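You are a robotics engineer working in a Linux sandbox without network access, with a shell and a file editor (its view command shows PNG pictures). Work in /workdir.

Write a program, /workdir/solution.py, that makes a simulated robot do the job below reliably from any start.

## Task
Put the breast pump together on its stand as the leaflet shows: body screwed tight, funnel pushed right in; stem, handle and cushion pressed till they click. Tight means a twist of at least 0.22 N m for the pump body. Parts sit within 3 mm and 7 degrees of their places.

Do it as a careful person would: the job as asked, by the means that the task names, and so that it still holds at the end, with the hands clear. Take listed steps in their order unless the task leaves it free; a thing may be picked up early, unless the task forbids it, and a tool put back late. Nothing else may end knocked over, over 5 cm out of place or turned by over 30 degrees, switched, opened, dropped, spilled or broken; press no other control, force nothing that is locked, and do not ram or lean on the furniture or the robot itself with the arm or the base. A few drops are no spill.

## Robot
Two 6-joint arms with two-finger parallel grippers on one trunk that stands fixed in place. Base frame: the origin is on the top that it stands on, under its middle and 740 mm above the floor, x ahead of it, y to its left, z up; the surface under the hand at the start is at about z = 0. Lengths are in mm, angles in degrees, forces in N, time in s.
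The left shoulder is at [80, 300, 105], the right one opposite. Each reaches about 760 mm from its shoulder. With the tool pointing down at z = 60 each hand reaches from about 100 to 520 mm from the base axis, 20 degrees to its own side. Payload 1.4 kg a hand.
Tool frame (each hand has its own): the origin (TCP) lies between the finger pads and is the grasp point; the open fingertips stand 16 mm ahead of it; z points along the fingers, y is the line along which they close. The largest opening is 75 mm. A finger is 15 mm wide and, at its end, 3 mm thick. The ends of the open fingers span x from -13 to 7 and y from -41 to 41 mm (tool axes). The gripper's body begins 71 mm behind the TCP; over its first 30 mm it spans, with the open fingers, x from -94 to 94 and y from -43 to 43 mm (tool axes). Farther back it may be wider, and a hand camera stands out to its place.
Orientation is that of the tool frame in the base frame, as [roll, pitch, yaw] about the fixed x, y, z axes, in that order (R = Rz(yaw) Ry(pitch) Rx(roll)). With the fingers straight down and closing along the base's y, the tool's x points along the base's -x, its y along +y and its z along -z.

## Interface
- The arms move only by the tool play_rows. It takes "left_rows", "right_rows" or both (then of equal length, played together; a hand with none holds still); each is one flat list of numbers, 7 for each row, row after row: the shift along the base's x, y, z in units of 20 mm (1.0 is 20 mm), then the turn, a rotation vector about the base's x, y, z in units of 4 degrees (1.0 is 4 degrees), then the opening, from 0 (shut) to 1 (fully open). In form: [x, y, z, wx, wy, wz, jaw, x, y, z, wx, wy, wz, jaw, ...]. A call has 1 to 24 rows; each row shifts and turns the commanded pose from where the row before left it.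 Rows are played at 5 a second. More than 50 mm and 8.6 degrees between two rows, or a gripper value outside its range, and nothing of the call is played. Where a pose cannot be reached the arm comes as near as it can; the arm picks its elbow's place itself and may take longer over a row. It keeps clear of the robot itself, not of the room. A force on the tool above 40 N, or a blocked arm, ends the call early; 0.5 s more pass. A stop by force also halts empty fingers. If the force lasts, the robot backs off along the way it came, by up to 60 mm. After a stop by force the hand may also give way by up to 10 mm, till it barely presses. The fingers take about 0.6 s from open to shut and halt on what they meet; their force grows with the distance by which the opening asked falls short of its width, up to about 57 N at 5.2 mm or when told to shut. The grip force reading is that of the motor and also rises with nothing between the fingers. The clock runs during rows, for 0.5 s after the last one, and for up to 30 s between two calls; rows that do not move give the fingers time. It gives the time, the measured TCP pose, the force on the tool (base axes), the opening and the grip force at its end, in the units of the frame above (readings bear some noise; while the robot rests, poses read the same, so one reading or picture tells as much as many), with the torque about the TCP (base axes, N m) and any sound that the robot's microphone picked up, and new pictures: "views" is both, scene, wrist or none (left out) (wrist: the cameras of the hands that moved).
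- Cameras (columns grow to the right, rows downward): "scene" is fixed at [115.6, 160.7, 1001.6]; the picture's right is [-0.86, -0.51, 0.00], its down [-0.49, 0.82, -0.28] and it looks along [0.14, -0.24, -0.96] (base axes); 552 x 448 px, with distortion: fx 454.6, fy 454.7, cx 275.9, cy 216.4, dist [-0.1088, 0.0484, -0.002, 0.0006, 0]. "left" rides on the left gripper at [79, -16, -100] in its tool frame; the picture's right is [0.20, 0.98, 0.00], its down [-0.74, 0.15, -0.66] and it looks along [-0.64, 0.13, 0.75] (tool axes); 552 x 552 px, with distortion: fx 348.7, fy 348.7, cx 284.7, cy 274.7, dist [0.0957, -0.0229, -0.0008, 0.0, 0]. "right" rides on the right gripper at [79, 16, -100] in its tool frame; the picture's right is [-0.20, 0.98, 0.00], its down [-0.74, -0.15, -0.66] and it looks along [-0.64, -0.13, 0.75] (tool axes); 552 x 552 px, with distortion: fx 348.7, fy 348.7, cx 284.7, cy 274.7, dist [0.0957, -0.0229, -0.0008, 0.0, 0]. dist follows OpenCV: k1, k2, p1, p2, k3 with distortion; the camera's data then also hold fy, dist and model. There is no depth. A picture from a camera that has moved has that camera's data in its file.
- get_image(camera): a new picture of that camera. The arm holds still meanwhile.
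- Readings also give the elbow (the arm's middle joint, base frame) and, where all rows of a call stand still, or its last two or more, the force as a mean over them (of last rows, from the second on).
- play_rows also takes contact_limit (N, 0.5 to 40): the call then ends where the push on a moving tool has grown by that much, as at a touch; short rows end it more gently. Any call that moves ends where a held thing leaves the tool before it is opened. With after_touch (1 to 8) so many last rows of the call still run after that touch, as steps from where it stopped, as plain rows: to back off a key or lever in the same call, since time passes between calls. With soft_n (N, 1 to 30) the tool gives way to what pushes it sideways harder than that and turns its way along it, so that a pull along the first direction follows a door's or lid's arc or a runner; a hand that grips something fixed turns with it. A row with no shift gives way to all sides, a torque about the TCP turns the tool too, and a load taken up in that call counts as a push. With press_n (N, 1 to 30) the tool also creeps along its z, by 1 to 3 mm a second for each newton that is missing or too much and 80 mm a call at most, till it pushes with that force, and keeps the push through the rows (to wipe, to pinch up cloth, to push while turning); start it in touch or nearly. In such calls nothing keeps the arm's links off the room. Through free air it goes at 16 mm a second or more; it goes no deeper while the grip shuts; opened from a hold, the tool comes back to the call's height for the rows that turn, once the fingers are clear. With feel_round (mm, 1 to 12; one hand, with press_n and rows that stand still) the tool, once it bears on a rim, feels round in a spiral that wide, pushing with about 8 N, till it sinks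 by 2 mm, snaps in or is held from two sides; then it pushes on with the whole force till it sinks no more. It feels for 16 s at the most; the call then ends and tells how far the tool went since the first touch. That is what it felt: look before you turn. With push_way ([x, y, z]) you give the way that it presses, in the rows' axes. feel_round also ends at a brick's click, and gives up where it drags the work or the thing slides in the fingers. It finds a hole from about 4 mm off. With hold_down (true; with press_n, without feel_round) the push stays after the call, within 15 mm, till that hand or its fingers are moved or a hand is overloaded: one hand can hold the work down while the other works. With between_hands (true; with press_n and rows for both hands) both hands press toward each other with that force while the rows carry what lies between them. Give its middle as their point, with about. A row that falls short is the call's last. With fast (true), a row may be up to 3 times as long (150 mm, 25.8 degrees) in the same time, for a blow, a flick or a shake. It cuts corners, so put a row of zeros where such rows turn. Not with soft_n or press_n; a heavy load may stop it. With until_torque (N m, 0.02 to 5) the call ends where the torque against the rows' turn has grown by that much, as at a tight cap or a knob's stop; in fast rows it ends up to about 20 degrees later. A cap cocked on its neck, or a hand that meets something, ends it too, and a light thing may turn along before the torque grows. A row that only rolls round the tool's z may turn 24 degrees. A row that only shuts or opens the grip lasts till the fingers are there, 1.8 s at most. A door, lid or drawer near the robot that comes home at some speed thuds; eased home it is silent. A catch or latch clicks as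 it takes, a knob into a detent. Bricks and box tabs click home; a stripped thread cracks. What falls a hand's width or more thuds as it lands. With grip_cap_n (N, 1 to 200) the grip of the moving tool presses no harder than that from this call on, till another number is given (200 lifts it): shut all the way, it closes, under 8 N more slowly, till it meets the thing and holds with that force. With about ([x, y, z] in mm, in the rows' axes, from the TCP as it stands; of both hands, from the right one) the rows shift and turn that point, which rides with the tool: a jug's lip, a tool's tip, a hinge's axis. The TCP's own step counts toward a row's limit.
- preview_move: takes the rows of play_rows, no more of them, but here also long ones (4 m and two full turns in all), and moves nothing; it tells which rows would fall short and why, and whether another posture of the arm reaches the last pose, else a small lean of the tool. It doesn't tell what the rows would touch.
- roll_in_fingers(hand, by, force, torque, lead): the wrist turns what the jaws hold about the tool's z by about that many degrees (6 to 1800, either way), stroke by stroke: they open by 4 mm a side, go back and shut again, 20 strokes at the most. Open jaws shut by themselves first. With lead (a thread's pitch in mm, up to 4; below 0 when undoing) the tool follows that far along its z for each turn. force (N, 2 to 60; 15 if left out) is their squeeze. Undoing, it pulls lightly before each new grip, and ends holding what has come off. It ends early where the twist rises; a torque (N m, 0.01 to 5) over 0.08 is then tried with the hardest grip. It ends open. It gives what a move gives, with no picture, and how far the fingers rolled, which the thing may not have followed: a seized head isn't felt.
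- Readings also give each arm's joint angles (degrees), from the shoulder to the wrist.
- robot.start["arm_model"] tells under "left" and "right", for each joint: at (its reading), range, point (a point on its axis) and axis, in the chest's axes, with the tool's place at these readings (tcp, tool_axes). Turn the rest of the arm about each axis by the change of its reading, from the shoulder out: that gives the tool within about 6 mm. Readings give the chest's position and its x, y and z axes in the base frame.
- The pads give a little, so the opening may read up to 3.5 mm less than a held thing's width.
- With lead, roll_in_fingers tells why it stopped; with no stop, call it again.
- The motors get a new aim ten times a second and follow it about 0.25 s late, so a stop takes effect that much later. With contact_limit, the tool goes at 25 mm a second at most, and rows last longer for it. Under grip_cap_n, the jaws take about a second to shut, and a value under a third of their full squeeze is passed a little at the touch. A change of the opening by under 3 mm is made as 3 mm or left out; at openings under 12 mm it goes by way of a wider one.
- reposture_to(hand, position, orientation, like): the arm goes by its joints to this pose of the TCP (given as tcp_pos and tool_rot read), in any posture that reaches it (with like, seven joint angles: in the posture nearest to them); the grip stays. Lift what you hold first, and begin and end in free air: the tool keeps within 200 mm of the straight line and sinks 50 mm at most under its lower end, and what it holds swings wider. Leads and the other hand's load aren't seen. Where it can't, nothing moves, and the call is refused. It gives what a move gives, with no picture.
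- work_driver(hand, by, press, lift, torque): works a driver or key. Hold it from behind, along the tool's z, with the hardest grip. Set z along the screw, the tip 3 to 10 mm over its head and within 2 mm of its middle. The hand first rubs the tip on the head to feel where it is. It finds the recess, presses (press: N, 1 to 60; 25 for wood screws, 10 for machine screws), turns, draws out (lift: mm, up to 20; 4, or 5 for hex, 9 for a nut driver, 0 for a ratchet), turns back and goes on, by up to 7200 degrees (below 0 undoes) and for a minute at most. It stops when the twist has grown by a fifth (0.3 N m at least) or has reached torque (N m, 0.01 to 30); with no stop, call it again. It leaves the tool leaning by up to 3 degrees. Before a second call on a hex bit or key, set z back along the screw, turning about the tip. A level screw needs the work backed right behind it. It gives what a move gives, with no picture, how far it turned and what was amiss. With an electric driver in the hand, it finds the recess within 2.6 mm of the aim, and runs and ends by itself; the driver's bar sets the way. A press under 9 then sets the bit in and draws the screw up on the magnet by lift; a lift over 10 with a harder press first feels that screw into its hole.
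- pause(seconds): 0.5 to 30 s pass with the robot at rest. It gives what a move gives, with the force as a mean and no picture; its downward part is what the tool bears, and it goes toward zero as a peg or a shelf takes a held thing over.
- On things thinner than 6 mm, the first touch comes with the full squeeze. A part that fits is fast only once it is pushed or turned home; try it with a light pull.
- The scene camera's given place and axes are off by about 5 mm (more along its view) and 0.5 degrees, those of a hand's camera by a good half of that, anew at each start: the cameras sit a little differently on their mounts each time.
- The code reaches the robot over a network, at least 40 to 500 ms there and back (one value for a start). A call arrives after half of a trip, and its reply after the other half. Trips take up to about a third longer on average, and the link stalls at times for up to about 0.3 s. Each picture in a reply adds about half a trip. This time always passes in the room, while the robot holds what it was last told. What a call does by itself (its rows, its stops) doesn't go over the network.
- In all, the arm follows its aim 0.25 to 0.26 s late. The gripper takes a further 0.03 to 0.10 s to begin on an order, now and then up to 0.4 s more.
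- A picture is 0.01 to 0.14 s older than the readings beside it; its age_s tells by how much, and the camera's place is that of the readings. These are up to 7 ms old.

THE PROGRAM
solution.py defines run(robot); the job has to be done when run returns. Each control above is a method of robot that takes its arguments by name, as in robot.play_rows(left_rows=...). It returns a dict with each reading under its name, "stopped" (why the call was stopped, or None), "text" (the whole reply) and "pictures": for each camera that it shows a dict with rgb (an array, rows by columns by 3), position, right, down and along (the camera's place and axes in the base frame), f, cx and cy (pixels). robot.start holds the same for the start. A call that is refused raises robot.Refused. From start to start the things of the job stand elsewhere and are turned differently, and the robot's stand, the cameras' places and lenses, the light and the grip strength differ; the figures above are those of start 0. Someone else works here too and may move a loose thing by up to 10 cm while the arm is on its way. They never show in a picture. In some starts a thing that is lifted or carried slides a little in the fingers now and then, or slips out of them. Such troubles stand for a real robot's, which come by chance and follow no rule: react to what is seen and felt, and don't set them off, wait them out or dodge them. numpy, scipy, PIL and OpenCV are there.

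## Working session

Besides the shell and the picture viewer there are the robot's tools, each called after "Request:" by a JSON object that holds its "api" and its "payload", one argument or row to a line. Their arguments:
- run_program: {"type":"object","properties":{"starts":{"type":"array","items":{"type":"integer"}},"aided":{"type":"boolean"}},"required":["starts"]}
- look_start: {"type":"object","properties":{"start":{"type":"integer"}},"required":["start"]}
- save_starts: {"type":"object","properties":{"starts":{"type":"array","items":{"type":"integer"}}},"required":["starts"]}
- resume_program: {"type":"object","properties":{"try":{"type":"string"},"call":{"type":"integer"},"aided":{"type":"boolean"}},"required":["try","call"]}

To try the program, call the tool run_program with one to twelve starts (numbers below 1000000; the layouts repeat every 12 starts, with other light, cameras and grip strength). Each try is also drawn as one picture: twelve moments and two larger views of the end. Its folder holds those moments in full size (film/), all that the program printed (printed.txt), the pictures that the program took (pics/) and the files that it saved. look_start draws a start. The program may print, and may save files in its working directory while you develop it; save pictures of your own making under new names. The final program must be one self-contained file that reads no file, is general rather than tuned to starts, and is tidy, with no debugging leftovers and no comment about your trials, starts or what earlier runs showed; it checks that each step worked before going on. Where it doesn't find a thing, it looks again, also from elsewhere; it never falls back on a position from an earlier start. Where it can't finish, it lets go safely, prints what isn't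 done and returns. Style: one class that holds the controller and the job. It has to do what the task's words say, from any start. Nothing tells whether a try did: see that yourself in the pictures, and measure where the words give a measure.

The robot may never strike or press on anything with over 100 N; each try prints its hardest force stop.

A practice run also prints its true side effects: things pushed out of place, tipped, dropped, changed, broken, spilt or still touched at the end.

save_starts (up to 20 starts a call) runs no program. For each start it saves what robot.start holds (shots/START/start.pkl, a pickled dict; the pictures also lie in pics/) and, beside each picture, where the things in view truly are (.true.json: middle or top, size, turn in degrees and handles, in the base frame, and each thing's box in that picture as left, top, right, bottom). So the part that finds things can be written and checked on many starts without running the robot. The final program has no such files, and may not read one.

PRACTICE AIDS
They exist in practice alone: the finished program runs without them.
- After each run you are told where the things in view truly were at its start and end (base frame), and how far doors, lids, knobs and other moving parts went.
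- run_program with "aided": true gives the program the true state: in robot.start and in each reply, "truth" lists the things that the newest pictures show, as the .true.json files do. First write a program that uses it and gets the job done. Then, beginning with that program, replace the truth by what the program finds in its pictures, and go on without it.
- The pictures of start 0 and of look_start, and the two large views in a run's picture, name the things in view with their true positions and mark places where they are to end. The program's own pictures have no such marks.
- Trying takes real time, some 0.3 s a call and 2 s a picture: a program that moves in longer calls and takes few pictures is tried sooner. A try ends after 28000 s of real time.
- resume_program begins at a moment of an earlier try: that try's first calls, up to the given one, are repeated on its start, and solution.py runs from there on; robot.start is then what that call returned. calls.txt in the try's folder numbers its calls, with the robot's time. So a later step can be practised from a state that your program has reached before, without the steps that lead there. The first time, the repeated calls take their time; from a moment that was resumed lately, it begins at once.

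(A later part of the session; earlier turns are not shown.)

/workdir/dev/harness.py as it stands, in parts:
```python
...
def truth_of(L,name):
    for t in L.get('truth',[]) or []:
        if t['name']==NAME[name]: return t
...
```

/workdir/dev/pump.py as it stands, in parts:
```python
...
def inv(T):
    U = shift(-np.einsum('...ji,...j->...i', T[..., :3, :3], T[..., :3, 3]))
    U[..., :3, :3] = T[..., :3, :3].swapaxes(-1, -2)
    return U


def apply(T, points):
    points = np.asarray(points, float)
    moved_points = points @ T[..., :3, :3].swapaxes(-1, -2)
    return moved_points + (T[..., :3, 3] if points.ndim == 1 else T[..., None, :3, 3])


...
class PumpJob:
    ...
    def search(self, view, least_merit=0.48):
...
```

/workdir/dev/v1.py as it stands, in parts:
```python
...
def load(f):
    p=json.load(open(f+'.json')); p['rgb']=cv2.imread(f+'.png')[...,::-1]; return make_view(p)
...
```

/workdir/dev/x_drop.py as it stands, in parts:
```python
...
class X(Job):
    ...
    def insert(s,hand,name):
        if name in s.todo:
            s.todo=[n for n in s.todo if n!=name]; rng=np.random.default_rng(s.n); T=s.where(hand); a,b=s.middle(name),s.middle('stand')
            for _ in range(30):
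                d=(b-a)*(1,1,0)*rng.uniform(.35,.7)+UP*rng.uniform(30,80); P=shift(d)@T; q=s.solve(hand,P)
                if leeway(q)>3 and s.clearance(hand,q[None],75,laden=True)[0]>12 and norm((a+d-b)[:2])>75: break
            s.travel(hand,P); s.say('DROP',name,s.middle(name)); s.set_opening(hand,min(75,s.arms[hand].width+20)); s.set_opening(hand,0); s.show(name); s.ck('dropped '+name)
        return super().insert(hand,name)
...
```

```bash
cd /workdir; for d in runs/061_* runs/066_start1[36] runs/066_start22; do echo -n "$(basename $d): "; awk '/in cushion/{print; f=1; next} f&&/cushion q/{print; f=0}' $d/log.txt | head -2 | sed -E 's/ +/ /g; s/\[ /[/g' | sed -E 's/^\[[0-9]+\] //; s/ (right|left) cushion//' | tr '\n' ' ' | cut -c1-190; grep -B1 -A0 "heard: snap" $d/log.txt | tail -1 >/dev/null; awk '/in cushion/{f=1} f&&/heard: snap/{getline; print "   -> snap", $2; exit}' $d/log.txt; done
```

```text
061_start100: in cushion 6 [1.7 5.4 0.4] F [-1. -1.3 -0.8] gap 42.6 right cushion q0.57 s0.94 sur2 [1. -0.4 -0. 2.8 -1.7 2.4] d158 r-4.0 e[4.2 3.2 -1.1] t57 
   -> snap F22
061_start101: in cushion 6 [0.4 5.6 0.2] F [-1.1 -1. -4.2] gap 41.0 right cushion q0.60 s0.93 sur3 [0.3 1.5 0.1 1.2 -2.6 3.7] d155 r-4.1 e[0.6 0.8 0.3] t58 
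   -> snap F26
061_start102: in cushion 6 [0.9 6.2 0.1] F [-0.4 0.9 0.7] gap 43.6 left cushion q0.57 s0.92 sur10 [5. -1.9 -0.4 -3.4 5. 5.5] d154 r-4.8 e[3.9 -8.3 1.9] t51 
   -> snap F30
061_start103: in cushion 6 [3.9 5.3 1. ] F [-0.6 -1.3 0.4] gap 42.0 right cushion q0.61 s0.94 sur1 [1.6 -1.7 0. 0.1 -0.3 -0.1] d158 r-0.3 e[3.9 -3.1 -1.7] t57 
   -> snap F16
061_start105: in cushion 6 [0.5 7.3 0.1] F [1. -0.8 1.4] gap 45.1 right cushion q0.59 s0.91 sur3 [1.5 2.7 0. 1.7 -1.7 3. ] d161 r-4.1 e[1.5 1.3 0.7] t58 
   -> snap F22
061_start92: in cushion 6 [1.7 6.3 1.6] F [0.4 -1.2 1.3] gap 42.7 right cushion q0.53 s0.89 sur6 [0. 1.9 0. 6.5 3.3 1.6] d158 r-0.7 e[1.6 5.7 2. ] t57 
   -> snap F24
061_start94: in cushion 6 [1.3 6.2 0.1] F [-2.3 -2.2 -1.8] gap 43.1 right cushion q0.57 s0.92 sur2 [-0.1 0.9 -0. 1.5 -2.3 2.9] d155 r-4.1 e[3.4 1.1 -1.3] t57 
   -> snap F22
061_start95: in cushion 6 [1.3 7.7 0.1] F [-2.9 -2.9 -2.2] gap 41.8 right cushion q0.58 s0.92 sur1 [1.2 0.2 0. 3.2 0.1 0.5] d161 r-0.9 e[2.8 1.4 -1.1] t57 
   -> snap F22
061_start96: in cushion 6 [2.3 5.2 4.2] F [-0.4 -0.8 1.7] gap 44.8 right cushion q0.58 s0.93 sur3 [0.6 -1.1 0.1 -0.4 -3.9 4.2] d163 r-5.9 e[2.6 -2.2 -1.1] t57 
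   -> snap F16
061_start97: in cushion 6 [1.3 5.5 1.6] F [0.7 -1.1 1.3] gap 40.5 right cushion q0.58 s0.91 sur0 [0.8 0.9 -0.3 -0.9 -1.1 -1. ] d151 r-0.1 e[-2.2 -1.7 0.3] t57 
   -> snap F24
061_start98: in cushion 6 [0.8 6. 0.3] F [-0.3 -0.6 1.4] gap 41.1 right cushion q0.61 s0.92 sur2 [0.4 0.4 0.2 1.3 -2.7 3.8] d157 r-4.9 e[4.3 3. -1.8] t58 
   -> snap F22
061_start99: in cushion 6 [1. 7.1 0.2] F [1.5 -1.2 1.4] gap 44.8 right cushion q0.55 s0.91 sur4 [-2.5 2.1 -0. 1.7 -1.3 4.7] d156 r-3.6 e[-0.8 2. -1.7] t57 
   -> snap F19
066_start13: in cushion 6 [0.6 5.7 2.4] F [0.3 -1.6 1.7] gap 41.2 right cushion q0.33 s0.93 sur6 [0.9 2.3 -0.3 -4. -4.1 4.5] d158 r-6.6 e[15. 16.8 -10.2] t72 
066_start16: in cushion 6 [1.1 6.7 0.2] F [-1.8 -1.8 -1.3] gap 41.2 right cushion q0.55 s0.95 sur8 [4. -3.2 -0. -1.7 -6.1 3.5] d153 r-5.0 e[9.4 -2.2 -0.2] t58 
   -> snap F19
066_start22: in cushion 6 [2.1 5.8 0.4] F [-2.6 -2.3 -1.5] gap 45.6 right cushion q0.58 s0.93 sur9 [-1.9 -4.4 0.1 4.3 -5.2 4.1] d156 r-6.7 e[6. 7.3 2. ] t51 
```

```bash
cd /workdir; cat > dev/rel.py <<'E'
# rel.py RUN : readings round the cushion's release
import pickle,numpy as np,sys,glob,re
sys.path.insert(0,'/workdir/dev')
from harness import *
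for run in sys.argv[1:]:
  run=glob.glob(f'/workdir/runs/{run}*')[0]; C=pickle.load(open(run+'/calls.pkl','rb')); log=open(run+'/log.txt').read()
  n0=int(re.search(r'\[(\d+)\] in cushion',log)[1]); h=re.findall(r'GRASP cushion (\w+)',log)[0]; off=int(re.search(r'\[(\d+)\]',log)[1]); off=off-1 if off>5 else 0
  print(run,h); P0=None
  for n in range(n0-2,n0+16):
    c,a,L=C[n-off]
    if c!='get_image':
        T=np.eye(4); T[:3,:3]=Rotation.from_euler('xyz',L[h+'_tool_rot'],degrees=True).as_matrix(); T[:3,3]=L[h+'_tcp_pos']; P0=T if P0 is None else P0; W=inv(P0)
    tr=[(k,apply(W,np.array(t['centre'],float)).round(),t['tilt']) for k in('cushion','funnel') for t in [truth_of(L,k)] if t]
    print(n,c[:4],*([(W@T)[:3,3],W[:3,:3]@L[h+'_ft_force'],L[h+'_finger_gap'],L[h+'_finger_force']] if c!='get_image' else []),*[f'{k[0]}{p} t{t}' for k,p,t in tr],L.get('heard',''))
E
python3 dev/rel.py 066_start13 066_start22 061_start102 061_start100; ls runs/066_start13/pics | grep png | awk -F_ '$1>=510 && $1<=570' | tr '\n' ' '
```

```text
/workdir/runs/066_start13 right
487 play [ 0. -0.  0.] [-1.  -0.9 -1.9] 41.2 7.3 c[-6.  5. 17.] t53 f[-11.   6.  52.] t57 
488 get_ c[-6.  5. 17.] t53 f[-11.   6.  52.] t57 
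489 get_ c[-6.  5. 17.] t53 f[-11.   6.  52.] t57 
490 play [-1.5  1.6  6.8] [-2.1 -1.1 -1.5] 41.2 7.3 c[-9.  7. 22.] t56 f[-12.   8.  53.] t56 
491 play [-4.4  1.4  8.8] [ 1.7  1.1 -4.4] 41.2 6.8 c[-12.   7.  23.] t55 f[-14.   8.  55.] t55 
492 play [-4.6  1.   9.1] [ 0.   1.2 -4.8] 41.2 7.4 c[-13.   8.  24.] t55 f[-15.   8.  54.] t55 
493 play [-3.6  0.6  8.7] [-4.2  1.  -4.4] 41.2 7.2 c[-12.   7.  24.] t55 f[-14.   9.  54.] t55 
494 play [-1.3  1.7  8.2] [-4.2  0.1 -3.9] 41.2 7.7 c[-9.  7. 23.] t56 f[-12.   8.  54.] t56 
495 play [-1.9  0.6  8.5] [ 0.2  1.6 -5.5] 41.2 7.1 c[-9.  7. 23.] t56 f[-13.   8.  54.] t56 
496 play [-1.5  0.4  8.5] [-4.1  1.4 -5.6] 41.2 7.0 c[-9.  7. 23.] t56 f[-13.   8.  54.] t56 
497 play [-1.1  0.7  9. ] [-2.8  1.3 -4. ] 48.6 0.1 c[-4.  6. 22.] t58 f[-9.  8. 53.] t58 
498 play [  8.4  -2.  -19.1] [3.4 1.  2.2] 48.6 0.0 c[ 6.  4. -5.] t57 f[ 2.  4. 26.] t57 
499 play [  8.4  -2.1 -19.2] [ 1.5 -0.   2.4] 48.6 0.0 c[ 6.  4. -5.] t57 f[ 3.  4. 25.] t57 
500 play [  9.2  -1.2 -19.9] [ 0.1 -0.4  0.7] 34.6 14.5 c[ 6.  4. -5.] t56 f[ 1.  6. 39.] t55 
501 play [ 1.4 -2.  -9.7] [-1.7  0.5  0.9] 34.6 14.2 c[-5.  4.  2.] t72 f[-0.  5. 39.] t54 
502 get_ c[-5.  4.  2.] t72 f[-0.  5. 39.] t54 
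503 play [-1.4 -2.6 -4.3] [-0.6 -1.3 -1.4] 34.6 14.5 c[-8.  3.  8.] t72 f[-5.  5. 41.] t54 
504 play [-2.  -2.1 -4. ] [ 0.4 -1.5 -0.5] 34.6 15.1 c[-8.  3.  8.] t72 f[-5.  6. 42.] t54 
/workdir/runs/066_start22 right
537 play [0. 0. 0.] [ 2.9  1.  -2.3] 45.6 5.2 c[ 1.  2. 24.] t55 f[ 3. -0. 61.] t56 
538 get_ c[ 1.  2. 24.] t55 f[ 3. -0. 61.] t56 
539 get_ c[ 1.  2. 24.] t55 f[ 3. -0. 61.] t56 
540 play [-0.6 -0.5  6.1] [ 2.4  0.7 -3. ] 45.6 6.1 c[ 0.  2. 29.] t56 f[ 2.  0. 61.] t55 
541 play [-2.5 -0.8  8.3] [-1.8  0.5 -1.6] 45.6 5.3 c[-2.  2. 32.] t56 f[-0. -0. 63.] t56 
542 play [-3.2 -1.1  9. ] [ 1.2  0.4 -3.4] 45.6 5.4 c[-3.  2. 33.] t56 f[-2. -0. 64.] t56 
543 play [-2.9 -1.2  8.9] [-0.4  0.2 -2.6] 45.6 4.8 c[-3.  1. 33.] t56 f[-2. -0. 64.] t56 
544 play [-2.4 -1.9  8.9] [-0.5  1.3 -4. ] 45.6 4.9 c[-3.  1. 33.] t56 f[-1.  0. 64.] t56 
545 play [-2.3 -1.3  8.5] [-1.1  0.1 -0.8] 45.6 4.6 c[-3.  1. 33.] t56 f[-0. -0. 63.] t56 
546 play [-2.3 -0.6  8.7] [-3.  -0.7 -0.4] 45.6 5.9 c[-3.  1. 33.] t56 f[-1.  0. 64.] t56 
547 play [-1.6 -0.3  9. ] [-1.9 -0.5 -1.8] 45.6 5.2 c[-1.  1. 32.] t56 f[-0. -1. 63.] t56 
548 play [-2.9 -0.1  9.1] [ 2.6  0.7 -1.7] 74.4 0.1 c[ 6.  3. 25.] t51 f[ 4.  2. 60.] t58 
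549 play [  2.2  -0.7 -19.3] [-1.9 -0.4  2.1] 74.4 0.0 c[ 6.  3. 25.] t51 f[ 4.  2. 60.] t58 
550 play [  2.4  -0.7 -19.3] [-2.3  0.8  1.4] 74.4 0.0 c[ 6.  3. 25.] t51 f[ 4.  2. 60.] t58 
551 play [  2.8  -0.7 -19.8] [ 1.   1.  -0.2] 32.5 0.0 c[ 6.  3. 25.] t51 f[ 4.  2. 60.] t58 
552 play [ -2.9  -1.2 -11.8] [-1.6  0.3  0.8] 32.5 0.1 c[ 6.  3. 25.] t51 f[ 4.  2. 60.] t58 
553 get_ c[ 6.  3. 25.] t51 f[ 4.  2. 60.] t58 
554 play [-2.2  0.5 -5. ] [ 2.2 -0.4 -2.3] 32.5 0.0 c[ 6.  3. 25.] t51 f[ 4.  2. 60.] t58 
/workdir/runs/061_start102 left
614 play [ 0.  0. -0.] [-0.4  0.  -1.1] 43.6 6.4 c[ 1. -1. 22.] t55 f[12. -2. 56.] t55 
615 get_ c[ 1. -1. 22.] t55 f[12. -2. 56.] t55 
616 get_ c[ 1. -1. 22.] t55 f[12. -2. 56.] t55 
617 play [1.2 0.1 5.8] [-1.9  0.  -2.3] 43.6 6.3 c[ 2. -1. 27.] t56 f[12. -2. 56.] t56 
618 play [ 1.9 -3.4  7.8] [-2.8 -1.4 -3.3] 43.6 6.1 c[ 2. -5. 29.] t56 f[13. -7. 58.] t56 
619 play [ 0.4 -4.2  8.9] [-2.6 -2.3 -5.8] 43.6 6.8 c[ 1. -5. 30.] t56 f[11. -7. 59.] t56 
620 play [ 0.9 -3.   8.7] [-2.3 -3.2 -4.7] 43.6 6.2 c[ 2. -4. 30.] t56 f[11. -6. 58.] t56 
621 play [ 1.4 -2.8  8.2] [-2.4 -2.5 -5. ] 43.6 6.1 c[ 2. -4. 30.] t56 f[13. -7. 58.] t56 
622 play [ 1.7 -2.9  8.5] [-2.4 -1.8 -8.1] 43.6 6.7 c[ 2. -4. 30.] t56 f[12. -7. 59.] t56 
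623 play [ 2.  -2.3  8. ] [-4.  -2.4 -4.9] 43.6 6.4 c[ 2. -4. 29.] t56 f[12. -5. 58.] t56 
624 play [ 2.7 -2.5  8. ] [-4.2 -3.  -6.6] 43.6 6.9 c[ 2. -4. 29.] t56 f[13. -6. 59.] t56 
625 play [3.7 3.8 8.2] [-1.6 -0.8 -0.9] 74.5 0.0 c[ 1.  6. 25.] t51 f[12. -1. 55.] t58 
626 play [ -1.2  11.6 -18.3] [ 0.9 -0.2  2.2] 74.5 0.2 c[ 1.  6. 25.] t51 f[12. -1. 55.] t58 
627 play [ -1.4  11.5 -18.3] [ 1.2 -1.   0.7] 74.5 0.0 c[ 1.  6. 25.] t51 f[12. -1. 55.] t58 
628 play [ -1.4  11.5 -18.5] [1.7 0.6 1.3] 74.5 0.1 c[ 1.  6. 25.] t51 f[12. -1. 55.] t58 
629 play [ -1.5  11.4 -18.3] [-0.2  0.3  0.2] 32.8 0.0 c[ 1.  6. 25.] t51 f[12. -1. 55.] t58 
630 play [ -4.3   0.2 -11.1] [-0.8 -0.2 -2.1] 32.8 0.1 c[ 1.  6. 25.] t51 f[12. -1. 55.] t58 
631 get_ c[ 1.  6. 25.] t51 f[12. -1. 55.] t58 
/workdir/runs/061_start100 right
460 play [ 0. -0.  0.] [ 1.4  0.4 -1.1] 42.6 4.8 c[ 18. -14.  31.] t54 f[ 22. -14.  67.] t56 
461 get_ c[ 18. -14.  31.] t54 f[ 22. -14.  67.] t56 
462 get_ c[ 18. -14.  31.] t54 f[ 22. -14.  67.] t56 
463 play [-0.6 -0.8  5.4] [ 2.5  0.7 -1.7] 42.9 5.1 c[ 16. -13.  36.] t55 f[ 22. -14.  67.] t56 
464 play [-3.2 -1.4  8.2] [-1.5  1.  -3.3] 42.9 5.5 c[ 13. -14.  39.] t56 f[ 18. -15.  70.] t55 
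465 play [-2.7 -0.7  7.9] [ 1.3 -0.  -2.9] 42.9 5.1 c[ 14. -14.  39.] t56 f[ 19. -14.  69.] t56 
466 play [-2.2  0.3  7.9] [-2.5 -1.2 -2.9] 42.6 5.1 c[ 14. -14.  39.] t56 f[ 18. -15.  70.] t56 
467 play [-2.  -0.6  7.7] [-0.2  0.1 -2.7] 42.6 4.9 c[ 14. -14.  39.] t56 f[ 18. -15.  70.] t56 
468 play [-1.6 -1.7  7.9] [-0.3  0.7 -2.5] 42.6 4.8 c[ 14. -14.  39.] t56 f[ 19. -15.  69.] t56 
469 play [-1.4 -1.5  7.9] [-5.5  0.1 -2.2] 42.6 5.0 c[ 14. -14.  39.] t56 f[ 19. -15.  69.] t56 
470 play [-1.4 -1.5  7.9] [-3.9  0.2 -2.4] 42.9 5.4 c[ 14. -14.  39.] t56 f[ 19. -15.  69.] t56 
471 play [ 5.  -1.7  7.5] [-0.8  0.3 -1.4] 74.9 0.0 c[ 17. -13.  36.] t57 f[ 22. -14.  66.] t58 
472 play [  7.5  -2.6 -20.7] [-0.8  0.1  1.2] 74.9 0.1 c[ 18. -12.  36.] t58 f[ 22. -13.  67.] t58 
473 play [  7.6  -2.6 -20.8] [-1.6  0.6  1.2] 74.9 0.0 c[ 19. -13.  35.] t58 f[ 22. -14.  66.] t58 
474 play [  8.8  -3.1 -21.1] [-2.2 -0.1  0.7] 33.3 0.0 c[ 18. -14.  36.] t58 f[ 22. -14.  67.] t58 
475 play [ -5.4  -3.6 -13.1] [-0.1  0.4 -0.8] 33.3 0.0 c[ 18. -15.  36.] t58 f[ 22. -14.  67.] t58 
476 get_ c[ 17. -15.  36.] t57 f[ 22. -14.  67.] t58 
477 play [-3.8 -2.1 -5.8] [ 1.9 -0.7 -0.8] 33.3 0.1 c[ 17. -15.  36.] t57 f[ 22. -14.  67.] t57 
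511_right.png 513_right.png 516_right.png 521_right.png 523_right.png 525_left.png 528_right.png 529_left.png 533_right.png 534_left.png 548_right.png 553_left.png 556_left.png 
```

```bash
cd /workdir && ls && cmp solution.py dev/pump_061.py && echo same && wc -l src/*.py && ls runs | tail -20
```

```text
dev
pics
runs
shots
solution.py
src
start0
same
   235 src/a_geometry.py
   157 src/b_shapes.py
   158 src/c_things.py
   210 src/d_pictures.py
   452 src/e_core.py
   178 src/f_search.py
   646 src/g_job.py
  2036 total
063_start102
064_start102
065_start106
065_start107
065_start108
065_start109
065_start110
065_start111
065_start112
065_start113
065_start114
065_start115
065_start116
065_start117
066_start12
066_start13
066_start14
066_start16
066_start17
066_start22
```

```bash
cd /workdir && cat src/g_job.py
```

```text
    # ------------------------------------------------------------ gripping

    def viewpoint(self, hand, point, reach, apart_from=None):
        """A free tool pose from which the hand's camera sees a point from about this far, below the fingers."""
        bearing = heading(point - SHOULDER[hand])
        swing, tilt, far = (g.ravel() for g in np.meshgrid(np.arange(-75, 76, 15), np.arange(0, 71, 10), (1, 1.2, 1.5)))
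        sight = unit(np.array([0, -0.36, 1]))
        ahead = apply(camera_mount(hand), np.outer(far * reach, sight))
        T = shift(point) @ aimed(bearing + swing, tilt) @ shift(-ahead)
        q = self.solve(hand, T)
        cost = np.abs(swing) / 90 + np.abs(tilt - 25) / 40 + 3 * far
        eyes = apply(T, camera_mount(hand)[:3, 3])
        if apart_from is not None:
            cost += np.abs(angle_between(eyes - point, apart_from - point) - 90) / 25
        centres, radii = self.balls(OTHER[hand], self.arms[OTHER[hand]].q, self.arms[OTHER[hand]].gap)
        cost += 2 * hidden_by_balls(np.c_[centres, radii + 5][radii > 5], point, eyes).any(1)
        around = [name for name in self.things() if distance(self.solids([name]), point[None])[0] > 25]
        cost += 2 * hidden(self.solids(around), point, eyes)
        fine = np.flatnonzero((leeway(q) > 4) & (eyes[:, 2] > 0.3 * far * reach))
        fine = fine[self.clearance(hand, q[fine], FULL_GAP, laden=True, berth=30) > 20] if len(fine) else fine
        return T[fine[cost[fine].argmin()]] if len(fine) else None

    def middle(self, name):
        return apply(self.where(name), SKINS[name].mean(0))

    def nearest_hand(self, point):
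        return min(SIDE, key=lambda hand: norm(SHOULDER[hand] - point))

    def nearest_tool(self, point):
        return min(SIDE, key=lambda hand: norm(self.where(hand)[:3, 3] - point))

    def go_to_see(self, hand, point, reach, apart_from=None):
        """Takes a hand's camera to where it sees a point; tells whether there is such a place."""
        T, arm = self.viewpoint(hand, point, reach, apart_from), self.arms[hand]
        if T is not None:
            arm.opening = arm.opening if arm.held else FULL_GAP
            self.travel(hand, T)
        return T is not None

    def inspect(self, hand, *names, reach=200):
        """Measures these things from where a hand's camera sees the last of them."""
        return self.look(hand, *names) if self.go_to_see(hand, self.middle(names[-1]), reach) else [None] * len(names)

    def rate_grips(self, hand, name, part_poses, grips, way_out, wanted=True, force=0 * UP, berth=None):
        """Cost of holding a part at these poses in these grips, of pushing it and of the way out; inf if impossible."""
        tools = part_poses @ grips.pose
        shape, tools = tools.shape[:-2], tools.reshape(-1, 4, 4)
        opening = np.broadcast_to(grips.opening, shape).ravel()
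        q = self.solve(hand, shift(np.multiply.outer((0, 0.5, 1), way_out[None])) @ tools)
        left = np.minimum(leeway(q).min(0), leeway(q[0] + joint_give(hand, q[0], force)))
        cost = np.where((left > 3) & np.broadcast_to(wanted, shape).ravel(), 3 / np.maximum(left, 1), np.inf)
        for gap in np.unique(opening):
            k = np.flatnonzero(np.isfinite(cost) & (opening == gap))
            if len(k):
                room = self.clearance(hand, q[:, k].reshape(-1, 6), gap, [name], berth=berth).reshape(3, -1).min(0)
                cost[k] += np.where(room > 0.5, 1.5 / np.maximum(room, 0.5), np.inf)
        for T in self.shunned:
            alike = angle_between(tools[:, :3, :3].swapaxes(1, 2), T[:3, :3].T).max(1) < 25
            cost += 4 * (alike & (norm(tools[:, :3, 3] - T[:3, 3], axis=1) < 30))
        return (cost + np.nan_to_num(np.abs(q[0, :, 4] - 90) / 90 + np.abs(q[0, :, 5]) / 200)).reshape(shape)

    def cheapest(self, hand, grips, cost):
        k = np.unravel_index(cost.argmin(), cost.shape)
        return Record(cost=cost[k], hand=hand, pose=grips.pose[k], width=grips.width[k[0], 0],
                      opening=grips.opening[k[0], 0])

    def seat(self, name):
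        return self.where(PARTS[name].on) @ PARTS[name].seat

    def way_off(self, name):
        """The direction in which a part comes away from where it is."""
        return self.seat(name)[:3, 2] if name == 'funnel' and self.nodes[name].parent == 'body' else UP

    def grips(self, name):
        """The grips on a part; the port of a body that lies on its side is in the way of the usual ones."""
        return SKIRT_GRIPS if name == 'body' and self.where(name)[2, 2] < 0.5 else GRIPS[name]

    def rate_taking(self, hand, name):
        grips, way_out = self.grips(name), self.way_off(name) * (PARTS[name].lift + 15)
        return grips.cost + self.rate_grips(hand, name, self.where(name), grips, way_out, np.isfinite(grips.cost))

    def rate_giving(self, hand, name, grips, spins=0, wanted=True):
        part, seat = PARTS[name], self.seat(name)
        force = -min(part.push, FIRM_PUSH) * seat[:3, 2]
        return self.rate_grips(hand, name, seat @ rz(spins), grips, seat[:3, 2] * (part.depth + 15), wanted, force)

    def choose_grip(self, name, taking=None):
        """The hand and grip that suit both taking a part up and putting it in its place."""
        options = []
        for hand in SIDE:
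            take = taking[hand] if taking else self.rate_taking(hand, name)
            wanted = np.isfinite(take) if PARTS[name].keyed else np.isfinite(take).any(1)[:, None]
            give = self.rate_giving(hand, name, self.grips(name), wanted=wanted)
            give = give if PARTS[name].keyed else give.min(1, keepdims=True)
            options.append(self.cheapest(hand, self.grips(name), take + give))
        return least_costly(options)

    def grasp(self, name, grip, height):
        """Comes down on a thing from this height, watching it, and closes the fingers on it."""
        hand, arm, part = grip.hand, self.arms[grip.hand], PARTS[name]
        if not np.isfinite(grip.cost):
            raise Trouble(f'there is no way to grip the {name}')

        def tool(above):
            return shift(above * self.way_off(name)) @ self.where(name) @ grip.pose

        arm.opening = grip.opening
        self.travel(hand, tool(height))
        seen = self.look(hand, name)
        if seen == [False] and not (name in self.seated and any(self.look(hand, *self.lineage(name)[1:3]))):
            self.miss(name)
        self.settle(hand, tool(height), 1.5)
        self.move(hand, tool(3))
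        if not any(seen + self.look(hand, name)) and name not in self.seated:
            self.miss(name)
        self.settle(hand, tool(0), 0.6)
        self.set_opening(hand, 0, grip_cap_n=part.squeeze)
        if not (0.5 * grip.width if part.squeeze < 200 else grip.width - 4.5) < arm.gap < grip.width + 3:
            self.shunned.append(tool(0))
            self.unsettle(name)
            raise Trouble(f'the fingers missed the {name}')

    def take_up(self, name, grip):
        """Grips a part and lifts it clear."""
        part, hand, arm, way = PARTS[name], grip.hand, self.arms[grip.hand], self.way_off(name)
        self.rest(OTHER[hand], self.middle(name))
        self.grasp(name, grip, part.lift + 15)
        arm.held, arm.width, arm.source = name, grip.width, (self.nodes[name].parent, self.nodes[name].local, way)
        self.attach(name, hand)
        self.loosen(name, scatter((2, 3, 2, 0.7, 1.5, 0.7), grip.pose))
        self.centre_in_fingers(hand, name)
        self.move(hand, shift(way * (part.lift + 15)) @ self.where(hand), 3 if part.floppy else 8)
        self.check_held(hand)
        if part.floppy:
            self.unsettle(name)
        if self.look(hand, name) == [False]:
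            self.unsettle(name)

    def pick(self, name):
        """Takes a close look at a part and takes it up; gives the hand that holds it."""
        grip = self.choose_grip(name)
        hand = grip.hand if np.isfinite(grip.cost) else self.nearest_hand(self.middle(name))
        self.rest(OTHER[hand], self.middle(name))
        self.examine(hand, name)
        for _ in range(3):
            grip = self.choose_grip(name)
            if np.isfinite(grip.cost) or name not in self.toppled:
                break
            self.examine(self.lay_over(name), name)
        self.take_up(name, grip)
        return grip.hand

    def open_spot(self, name):
        """A place on the bare table near a part, with room all round."""
        spots = TABLE[(np.abs(TABLE[:, :2] - (260, 0)) < (70, 480)).all(1)]
        others = np.concatenate([apply(self.where(thing), SKINS[thing]) for thing in self.things() if thing != name])
        room = cdist(spots[:, :2], others[:, :2]).min(1) * [self.floor(spot)[0] is None for spot in spots]
        return spots[(room.clip(max=100) - 0.1 * norm(spots - self.middle(name), axis=1)).argmax()]

    def lay_over(self, name):
        """Pinches a fallen part and lays it down so that it can be gripped for its place; gives the hand."""
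        pinches = grips_of(name, [(*WAISTS[name], None, 7)], range(-175, 180, 5), pinch=True)
        T, spot, options = self.where(name), self.open_spot(name), []
        level = np.abs((T @ pinches.pose)[..., 2, 1]) < (0.6 if name in LOPSIDED else 0.08)
        taking = {hand: self.rate_grips(hand, name, T, pinches, 35 * UP, level & np.isfinite(pinches.cost))
                  for hand in SIDE}
        sides = [(tilt, spin) for tilt, spin in RESTS[name] if 40 < tilt < 100]
        for (rest, spin), yaw, tilt in product(sides, range(0, 360, 30), (0, 80, 100)):
            lying = attitude(name, rz(yaw) @ ry(max(tilt, rest)) @ rz(spin)).pose
            lying = shift(spot - apply(lying, UP * WAISTS[name][1]) * (1, 1, 0)) @ lying
            if not tilt:
                plan = self.imagined()
                plan.put(name, None, lying, ON_TRAY)
                later = plan.choose_grip(name).cost
            for hand, spins in product(SIDE, [0 * SPINS] if name in LOPSIDED else [-SPINS, 180 - SPINS]):
                cost = taking[hand] + later + max(tilt - rest, 0) / 20
                cost += self.rate_grips(hand, name, lying @ rz(spins), pinches, 35 * UP, np.isfinite(cost))
                options.append((self.cheapest(hand, pinches, cost), lying @ rz(spins[cost.min(0).argmin()])))
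        grip, lying = min(options, key=lambda option: option[0].cost)
        self.take_up(name, grip)
        self.arms[grip.hand].source = None, lying, UP
        self.put_back(grip.hand)
        return grip.hand

    def centre_in_fingers(self, hand, name):
        """Takes in that the closed fingers hold a round part with its axis midway between them."""
        G = self.relative(name, hand)[0]
        pad = inv(G) @ shift((0, 0, 8))
        axis = unit(G[:3, 2] * (1, 0, 1))
        straight = G @ to_pose(np.r_[G[:3, :3].T @ np.cross(G[:3, 2], axis) * np.degrees(1), 0, 0, 0])
        straight = shift((0, -apply(straight, UP * pad[2, 3])[1], 0)) @ straight
        frame = rise(pad[2, 3]) @ rz(heading(pad[:3, 1]) - 90)
        self.observe(name, hand, straight, np.linalg.inv(scatter((1.5, 1e3, 1e3, 1e3, 0.4, 1e3), frame)))

    def let_go(self, hand, onto, way_out):
        """Opens the hand and draws it back; the part is then taken to rest on the given thing."""
        arm = self.arms[hand]
        name, arm.held = arm.held, None
        self.attach(name, onto)
        self.loosen(name, scatter((3, 3, 1, 3, 3, 3) if PARTS[name].floppy else (1.5, 1.5, 1, 0.7, 0.7, 1.5)))
        self.set_opening(hand, min(FULL_GAP, arm.width + 18))
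        self.retreat(hand, way_out)
        if 'thud' in self.heard:
            self.lose(name)

    def put_back(self, hand):
        """Sets a held part down where it was taken from."""
        name, (parent, local, way) = self.arms[hand].held, self.arms[hand].source

        def tool(above):
            return shift(above * way) @ self.where(parent) @ local @ inv(self.relative(name, hand)[0])

        self.rest(OTHER[hand], tool(0)[:3, 3])
        self.travel(hand, tool(PARTS[name].lift + 15))
        self.look(hand, *filter(None, (parent, name)))
        self.settle(hand, tool(PARTS[name].lift))
        self.move(hand, tool(1), 3)
        self.heard = ''
        self.let_go(hand, parent, way * (PARTS[name].lift + 15))
        self.met.add(name)
        self.toppled.add(name)

    # ------------------------------------------------------------ putting in

    def tool_for(self, hand, name, aim, height):
        """The tool's pose when the held part is this far short of its place, which aim turns and shifts."""
        return self.seat(name) @ aim @ rise(height) @ inv(self.relative(name, hand)[0])

    def offset(self, name):
        """How far a part is from its place: across, along its axis, and in tilt."""
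        T = inv(self.seat(name)) @ self.where(name)
        middle = apply(T, UP * SKINS[name][:, 2].mean()) - UP * SKINS[name][:, 2].mean()
        return norm(middle[:2]), middle[2], angle_between(T[:3, 2], UP)

    def watch(self, cameras, name):
        """Measures a held part and what it goes on with these cameras."""
        names = dict.fromkeys(self.lineage(PARTS[name].on)[1::-1] + self.seated[-1:] + [name])
        seen = np.array([self.look(camera, *names) for camera in cameras], bool).any(0)
        return seen[:-1].any(), seen[-1]

    def peek(self, hand, name):
        """Looks from one side past the held part, which hides its place."""
        poses = rise(20) @ self.where(hand) @ shift([(0, -70, 0), (0, 70, 0)])
        poses = poses[leeway(self.solve(hand, poses)) > 2]
        room = self.clearance(hand, self.solve(hand, poses), laden=True) if len(poses) else [0]
        if max(room) > ROOM:
            self.travel(hand, poses[np.argmax(room)])
            self.watch([hand], name)

    def insert(self, hand, name):
        """Brings the held part before its place, lines it up by both hands' cameras and slides it in; gives the aim."""
        part, helper = PARTS[name], OTHER[hand]
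        spins = np.arange(0, 1 if part.keyed else 360, 5)
        held = Record(pose=inv(self.relative(name, hand)[0]), opening=min(FULL_GAP, self.arms[hand].width + 18))
        cost = self.rate_giving(hand, name, held, spins)
        if not np.isfinite(cost.min()):
            self.put_back(hand)
            raise Trouble(f'the {name} cannot be brought to its place in this grip')
        aim, cameras = rz(spins[cost.argmin()]), [hand]
        self.travel(hand, self.tool_for(hand, name, aim, part.depth + 15))
        self.check_held(hand)
        if not self.watch(cameras, name)[0]:
            self.peek(hand, name)
            self.travel(hand, self.tool_for(hand, name, aim, part.depth + 15))
        point = (2 * apply(self.seat(name), UP * (part.depth + 5)) + self.middle(part.on)) / 3
        if self.go_to_see(helper, point, 215, self.where(hand + ' camera')[:3, 3]):
            self.watch([helper], name)
            cameras.append(helper)
        for nudge in NUDGES:
            self.move(hand, self.tool_for(hand, name, aim, part.depth + 6))
< truncated lines 271-347 >
...ad > 1:
            self.move(hand, shift(ahead * way) @ self.where(hand), 2)
        poses = {h: self.where(h) for h in (hand, self.holder) if h}
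        self.press(hand, poses[hand], way, [force for force in FORCES if force <= push])
        self.ease_off(poses if push >= FIRM_PUSH else {h: self.where(h) for h in poses})
        self.jostle()

    def draw_back(self, hand, way, opening=FULL_GAP):
        self.set_opening(hand, opening, grip_cap_n=200)
        self.retreat(hand, way)

    def rate_hold(self, hand, T):
        """The cost of the other hand's hold while this one pushes into the port at T."""
        plan = self.imagined()
        plan.arms[hand].q = self.solve(hand, T)
        return plan.choose_hold(OTHER[hand], -self.seat('funnel')[:3, 2]).cost

    def choose_poke(self):
        seat, options = self.seat('cushion'), []
        for hand in SIDE:
            cost = self.rate_grips(hand, 'cushion', seat, POKE, 25 * seat[:3, 2], force=-FIRM_PUSH * seat[:3, 2])
            options.append(self.cheapest(hand, POKE, cost + POKE.cost))
            if np.isfinite(cost.min()):
                options[-1].cost += self.rate_hold(hand, seat @ options[-1].pose)
        return least_costly(options)

    def poke(self, name):
        """Presses the cushion home with the fingertips inside it; it does not click while a grip squashes it."""
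        axis, grip = self.seat(name)[:3, 2], self.choose_poke()
        if not np.isfinite(grip.cost):
            raise Trouble(f'the {name} cannot be pressed')
        hand = grip.hand
        self.rest(OTHER[hand])
        self.nodes[name].local = PARTS[name].seat
        self.set_opening(hand, grip.opening, grip_cap_n=200)
        self.travel(hand, self.seat(name) @ rise(25) @ grip.pose)
        self.look(hand, PARTS[name].on, name)
        self.settle(hand, self.seat(name) @ rise(18) @ grip.pose, 0.8)
        self.press_home(hand, name, max(FORCES), 13)
        self.draw_back(hand, 32 * axis, grip.opening - 8)
        self.nodes[name].local = PARTS[name].seat
        if 'thud' in self.heard:
            self.lose(name)

    # ------------------------------------------------------------ screwing

    def imagined(self):
        """A copy of the estimate to plan with."""
        plan = copy(self)
        plan.nodes, plan.arms, plan.cov = deepcopy(self.nodes), deepcopy(self.arms), self.cov.copy()
        return plan

    def best_stroke(self, hand, wanted, force, berth=None):
        """The grip on the body from which a hand can turn it best by the wanted angle, and how far."""
        grips, way = GRIPS['body'], int(np.sign(wanted))
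        cost = self.rate_grips(hand, 'body', self.where('body'), grips, UP * 20, force=-force * UP, berth=berth)
        reach = np.cumprod([np.roll(np.isfinite(cost), -way * k, 1) for k in range(20)], 0).sum(0) * 10 - 10
        reach = np.minimum(reach, abs(wanted))
        halfway = np.take_along_axis(cost, (np.arange(len(SPINS)) + way * (reach // 20).astype(int)) % len(SPINS), 1)
        away = norm(self.where(hand)[:3, 3] - self.middle('body'))
        cost += grips.cost + halfway + (abs(wanted) - reach) / 7 + away / 100
        cost[reach < min(abs(wanted), TWIST)] = np.inf
        grip = self.cheapest(hand, grips, cost)
        grip.angle = way * reach.flat[cost.argmin()]
        return grip

    def stroke(self, wanted, force=0):
        """Turns the body once by up to the wanted angle, bearing down on it; gives the angle."""
        grip = least_costly(self.best_stroke(hand, wanted, force) for hand in SIDE)
        hand = grip.hand
        self.rest(OTHER[hand])
        self.grasp('body', grip, 20)
        T = self.where(hand)
        poses = spun(T, np.linspace(0, grip.angle, int(abs(grip.angle) // 5) + 2), self.where('body'))
        if force:
            self.play({hand: [self.bearing(hand, T, -UP, force)] * 2})
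        self.play({hand: [self.bearing(hand, rise(-0.2 * force) @ P, -UP, force) for P in poses]})
        if force:
            self.ease_off({hand: poses[-1]})
        return self.end_stroke(hand, T)

    def end_stroke(self, hand, T):
        """Takes in how far the hand has turned the body since it was at T, and lets go; gives that angle."""
        node, turned = self.nodes['body'], to_vector(self.where(hand) @ inv(T))[2]
        node.local = node.local @ rz(turned) @ rise(max(min(turned / 120, 0), min(-self.offset('body')[1], 0)))
        self.loosen('body', scatter((0.3, 0.3, 4, 0.2, 0.2, 0.7)))
        self.jostle(2)
        self.draw_back(hand, 20 * UP)
        return turned

    def choose_twist(self):
        """The grips for holding the bottle with one hand and twisting the body with the other."""
        pairs, bottle = [], self.where('bottle')
        for holder in SIDE:
            plan, cost = self.imagined(), SIDE_HOLD.cost
            for _ in range(2):
                cost = cost + plan.rate_grips(holder, 'bottle', bottle, SIDE_HOLD, 12 * UP, np.isfinite(cost)) / 2
                plan.nodes['body'].local = plan.nodes['body'].local @ rz(-TWIST)
            plan = self.imagined()
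            for _ in range(12):
                hold = self.cheapest(holder, SIDE_HOLD, cost)
                if np.isfinite(hold.cost):
                    cost[:, cost.min(0).argmin()] = np.inf
                    plan.arms[holder].q, plan.arms[holder].gap = self.solve(holder, bottle @ hold.pose), hold.width
                    pairs.append((hold, plan.best_stroke(OTHER[holder], -TWIST, 0, BERTH)))
        return min(pairs, key=lambda pair: pair[0].cost + pair[1].cost, default=(hold, hold))

    def tighten(self):
        """Twists the body while the other hand holds the bottle; tells whether it has become tight."""
        hold, grip = self.choose_twist()
        if not np.isfinite(hold.cost + grip.cost):
            return False
        hand, arm, holder = grip.hand, self.arms[grip.hand], self.arms[hold.hand]
        self.rest(hand)
        self.grasp('bottle', hold, 12)
        self.grasp('body', grip, 20)
        T, axis, before = self.where(hand), self.where('body'), arm.torque[2] - holder.torque[2]
        for angle in np.arange(1, TWIST, 1.0):
            self.follow(hand, [spun(T, -angle, axis)])
            twist = (arm.torque[2] - holder.torque[2] - before) / 2
            if twist > TIGHT:
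                break
        self.end_stroke(hand, T)
        self.draw_back(hold.hand, 12 * UP)
        return twist > TIGHT

    def screw(self):
        """Runs the body down its thread, then tightens it."""
        for _ in range(20):
            down = self.screwed > THREAD
            if down and self.tighten():
                return self.straighten()
            self.screwed -= self.stroke(-70 if down else -150, SCREW_PUSH)
        raise Trouble('the body does not get tight')

    def straighten(self):
        """Looks at the pump, and stands it upright where the bottle leans in the stand."""
        for _ in range(3):
            hand = self.nearest_hand(self.middle('body'))
            self.rest(OTHER[hand])
            self.jostle()
            if not any(self.inspect(hand, 'body', 'stand', 'bottle', reach=260)):
                self.miss('bottle')
            if self.offset('bottle')[2] < 2:
                return
            name = 'handle' if 'handle' in self.seated else 'body'
            grip = least_costly(self.cheapest(h, GRIPS[name], self.rate_taking(h, name)) for h in SIDE)
            self.rest(OTHER[grip.hand])
            self.grasp(name, grip, 30)
            bottle = self.nodes['bottle']
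            upright = PARTS['bottle'].seat @ rz(heading(bottle.local[:3, 0]))
            T = self.where('stand') @ upright @ inv(self.where('bottle')) @ self.where(grip.hand)
            self.move(grip.hand, T, 3)
            self.heard = ''
            self.press(grip.hand, T, -UP, [6])
            self.ease_off({grip.hand: T})
            bottle.local = upright
            self.draw_back(grip.hand, 30 * UP)
        raise Trouble('the bottle leans in the stand')

    def rate_turn(self, angle, taking):
        """What the steps that are left would cost with the body turned by this angle."""
        plan, cost = self.imagined(), abs(angle) / 400
        plan.nodes['body'].local = plan.nodes['body'].local @ rz(angle)
        for name in taking:
            grip = plan.choose_grip(name, taking[name])
            cost += grip.cost
            if not np.isfinite(cost):
                return cost
            plan.nodes[name].parent, plan.nodes[name].local = PARTS[name].on, PARTS[name].seat
            if name == 'funnel':
                spin = SPINS[plan.rate_giving(grip.hand, name, grip, SPINS).argmin()]
                cost += plan.rate_hold(grip.hand, plan.seat(name) @ rz(spin) @ grip.pose)
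        return cost + plan.choose_poke().cost

    def turn_pump(self):
        """Turns the pump in its stand so that one hand can push into the port while the other holds against it."""
        taking = {name: {hand: self.rate_taking(hand, name) for hand in SIDE}
                  for name in ('handle', 'funnel', 'cushion')}
        hand = min(SIDE, key=lambda h: taking['funnel'][h].min())
        goals = heading(self.middle('body') - SHOULDER[hand]) + np.arange(-70, 71, 10)
        costs = np.array([self.rate_turn(wrap(goal - heading(self.where('body')[:3, 0])), taking) for goal in goals])
        if not np.isfinite(costs.min()):
            raise Trouble('no turn of the pump lets the hands reach the port')
        goal = goals[np.convolve(np.pad(costs.clip(max=costs.min() + 8), 1, 'edge'), (1, 2, 1), 'valid').argmin()]
        for _ in range(6):
            angle = wrap(goal - heading(self.where('body')[:3, 0]))
            if abs(angle) < 5:
                return self.straighten()
            self.stroke(angle)
            self.look(self.nearest_tool(self.middle('body')), 'body')
        raise Trouble('the pump does not turn')

    # ------------------------------------------------------------ the leaflet's steps

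    def put_in(self, name):
        """Takes a part, puts it in its place, presses it as hard as its grip allows, and lets go."""
        part = PARTS[name]
        hand = self.nodes[name].parent if self.nodes[name].parent in SIDE else self.pick(name)
        self.heard = ''
        aim = self.insert(hand, name)
        if part.push:
            self.press_home(hand, name, part.push, part.short - 1.5)
        elif part.floppy:
            # The pump is left free, so that it can give way while the part springs back to its shape.
            self.move(hand, self.tool_for(hand, name, aim, 0), 2)
            self.settle(hand, self.tool_for(hand, name, aim, -2.5))
        self.let_go(hand, part.on, self.seat(name)[:3, 2] * (part.lift + 10))

    def shows_in_place(self, name):
        """Tells whether a part shows in its place; looks from elsewhere in case of doubt."""
        part, hand, sightings = PARTS[name], self.nearest_tool(self.middle(name)), []
        slack = 4 if part.snaps else 2 if part.short else 0
        bounds = np.array([3.5, 3 + part.proud, 7]) + slack + np.multiply(part.on == 'bottle', ROCKING)
        self.loosen(name, scatter((1.5, 1.5, 0, 0.7, 0.7, 1.5)))
        for look in (partial(self.look, hand), partial(self.inspect, hand), partial(self.inspect, OTHER[hand])):
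            sightings.append(look(part.on, name)[1])
            if sightings[-1] and (self.offset(name) < bounds).all():
                return True
            self.unsettle(name)
        if False in sightings and not any(sightings) and not self.clicked:
            self.lose(name)
        return False

    def is_home(self, name):
        """Tells whether a part has clicked if it should, and else whether it shows in its place."""
        part, there = PARTS[name], self.shows_in_place(name)
        home = self.clicked if part.snaps else there
        if home:
            seat = part.seat @ rise(part.proud)
            spin = rz(heading((inv(seat) @ self.nodes[name].local)[:3, 0]))
            self.observe(name, part.on, seat @ spin, np.diag([1, 1, 0, 3, 3, 2]))
        return home

    def mount(self, name):
        """Gets a part home; one that an earlier attempt has left at its place is looked at first."""
        part = PARTS[name]
        there = self.nodes[name].parent == part.on
        if not (there and self.is_home(name)):
            self.heard = ''
            if not (there and part.floppy):
                self.put_in(name)
            if part.floppy and not self.clicked:
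                self.poke(name)
            if self.holder:
                self.draw_back(self.holder, 30 * UP)
                self.holder = None
            if not self.is_home(name):
                raise Trouble(f'the {name} is not home')
        self.seated.append(name)
        self.clicked = False

    def withdraw(self):
        """Frees the hands of all but a well held part, draws them back from what is near, and folds the arms up."""
        self.holder = None
        for hand, arm in self.arms.items():
            if not arm.held and arm.gap > arm.opening + 2:
                self.set_opening(hand, FULL_GAP, grip_cap_n=200)
            T = self.where(hand)
            ways = shift(35 * unit(np.r_[UP - np.multiply.outer((0, 1, 3), T[:3, 2]), [-T[:3, 2]]])) @ T
            ways = ways[leeway(self.solve(hand, ways)) > 1]
            if len(ways) and self.clearance(hand, arm.q[None], laden=True)[0] < 15:
                self.move(hand, ways[self.clearance(hand, self.solve(hand, ways), laden=True).argmax()], 6)
        for hand in sorted(SIDE, key=lambda h: bool(self.arms[h].held)):
            with suppress(Trouble):
                self.rest(hand)

    def attempt(self, step, *arguments):
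        """Does a step, starting it over where it goes wrong."""
        for failures in range(TRIES):
            try:
                if failures:
                    self.withdraw()
                self.glance()
                return step(*arguments)
            except Trouble:
                if failures == TRIES - 1:
                    raise

    def run(self):
        steps = [(f'{name} in place', self.mount, name) for name in PARTS] + [('pump upright', self.straighten)]
        steps[3:3] = [('body tight', self.screw), ('port turned to the hands', self.turn_pump)]
        try:
            for hand in SIDE:
                self.calibrate_mount(hand, self.robot.start['pictures'][hand])
            while steps:
                self.attempt(*steps[0][1:])
                steps.pop(0)
        except (Trouble, self.robot.Refused) as trouble:
            print(f'Stopped, since {trouble}. Not done:', ', '.join(step[0] for step in steps))
        for hand in SIDE:
            with suppress(Trouble, self.robot.Refused):
                self.withdraw()
                if self.arms[hand].held:
                    self.put_back(hand)
                    self.rest(hand)


def run(robot):
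    PumpJob(robot).run()
```

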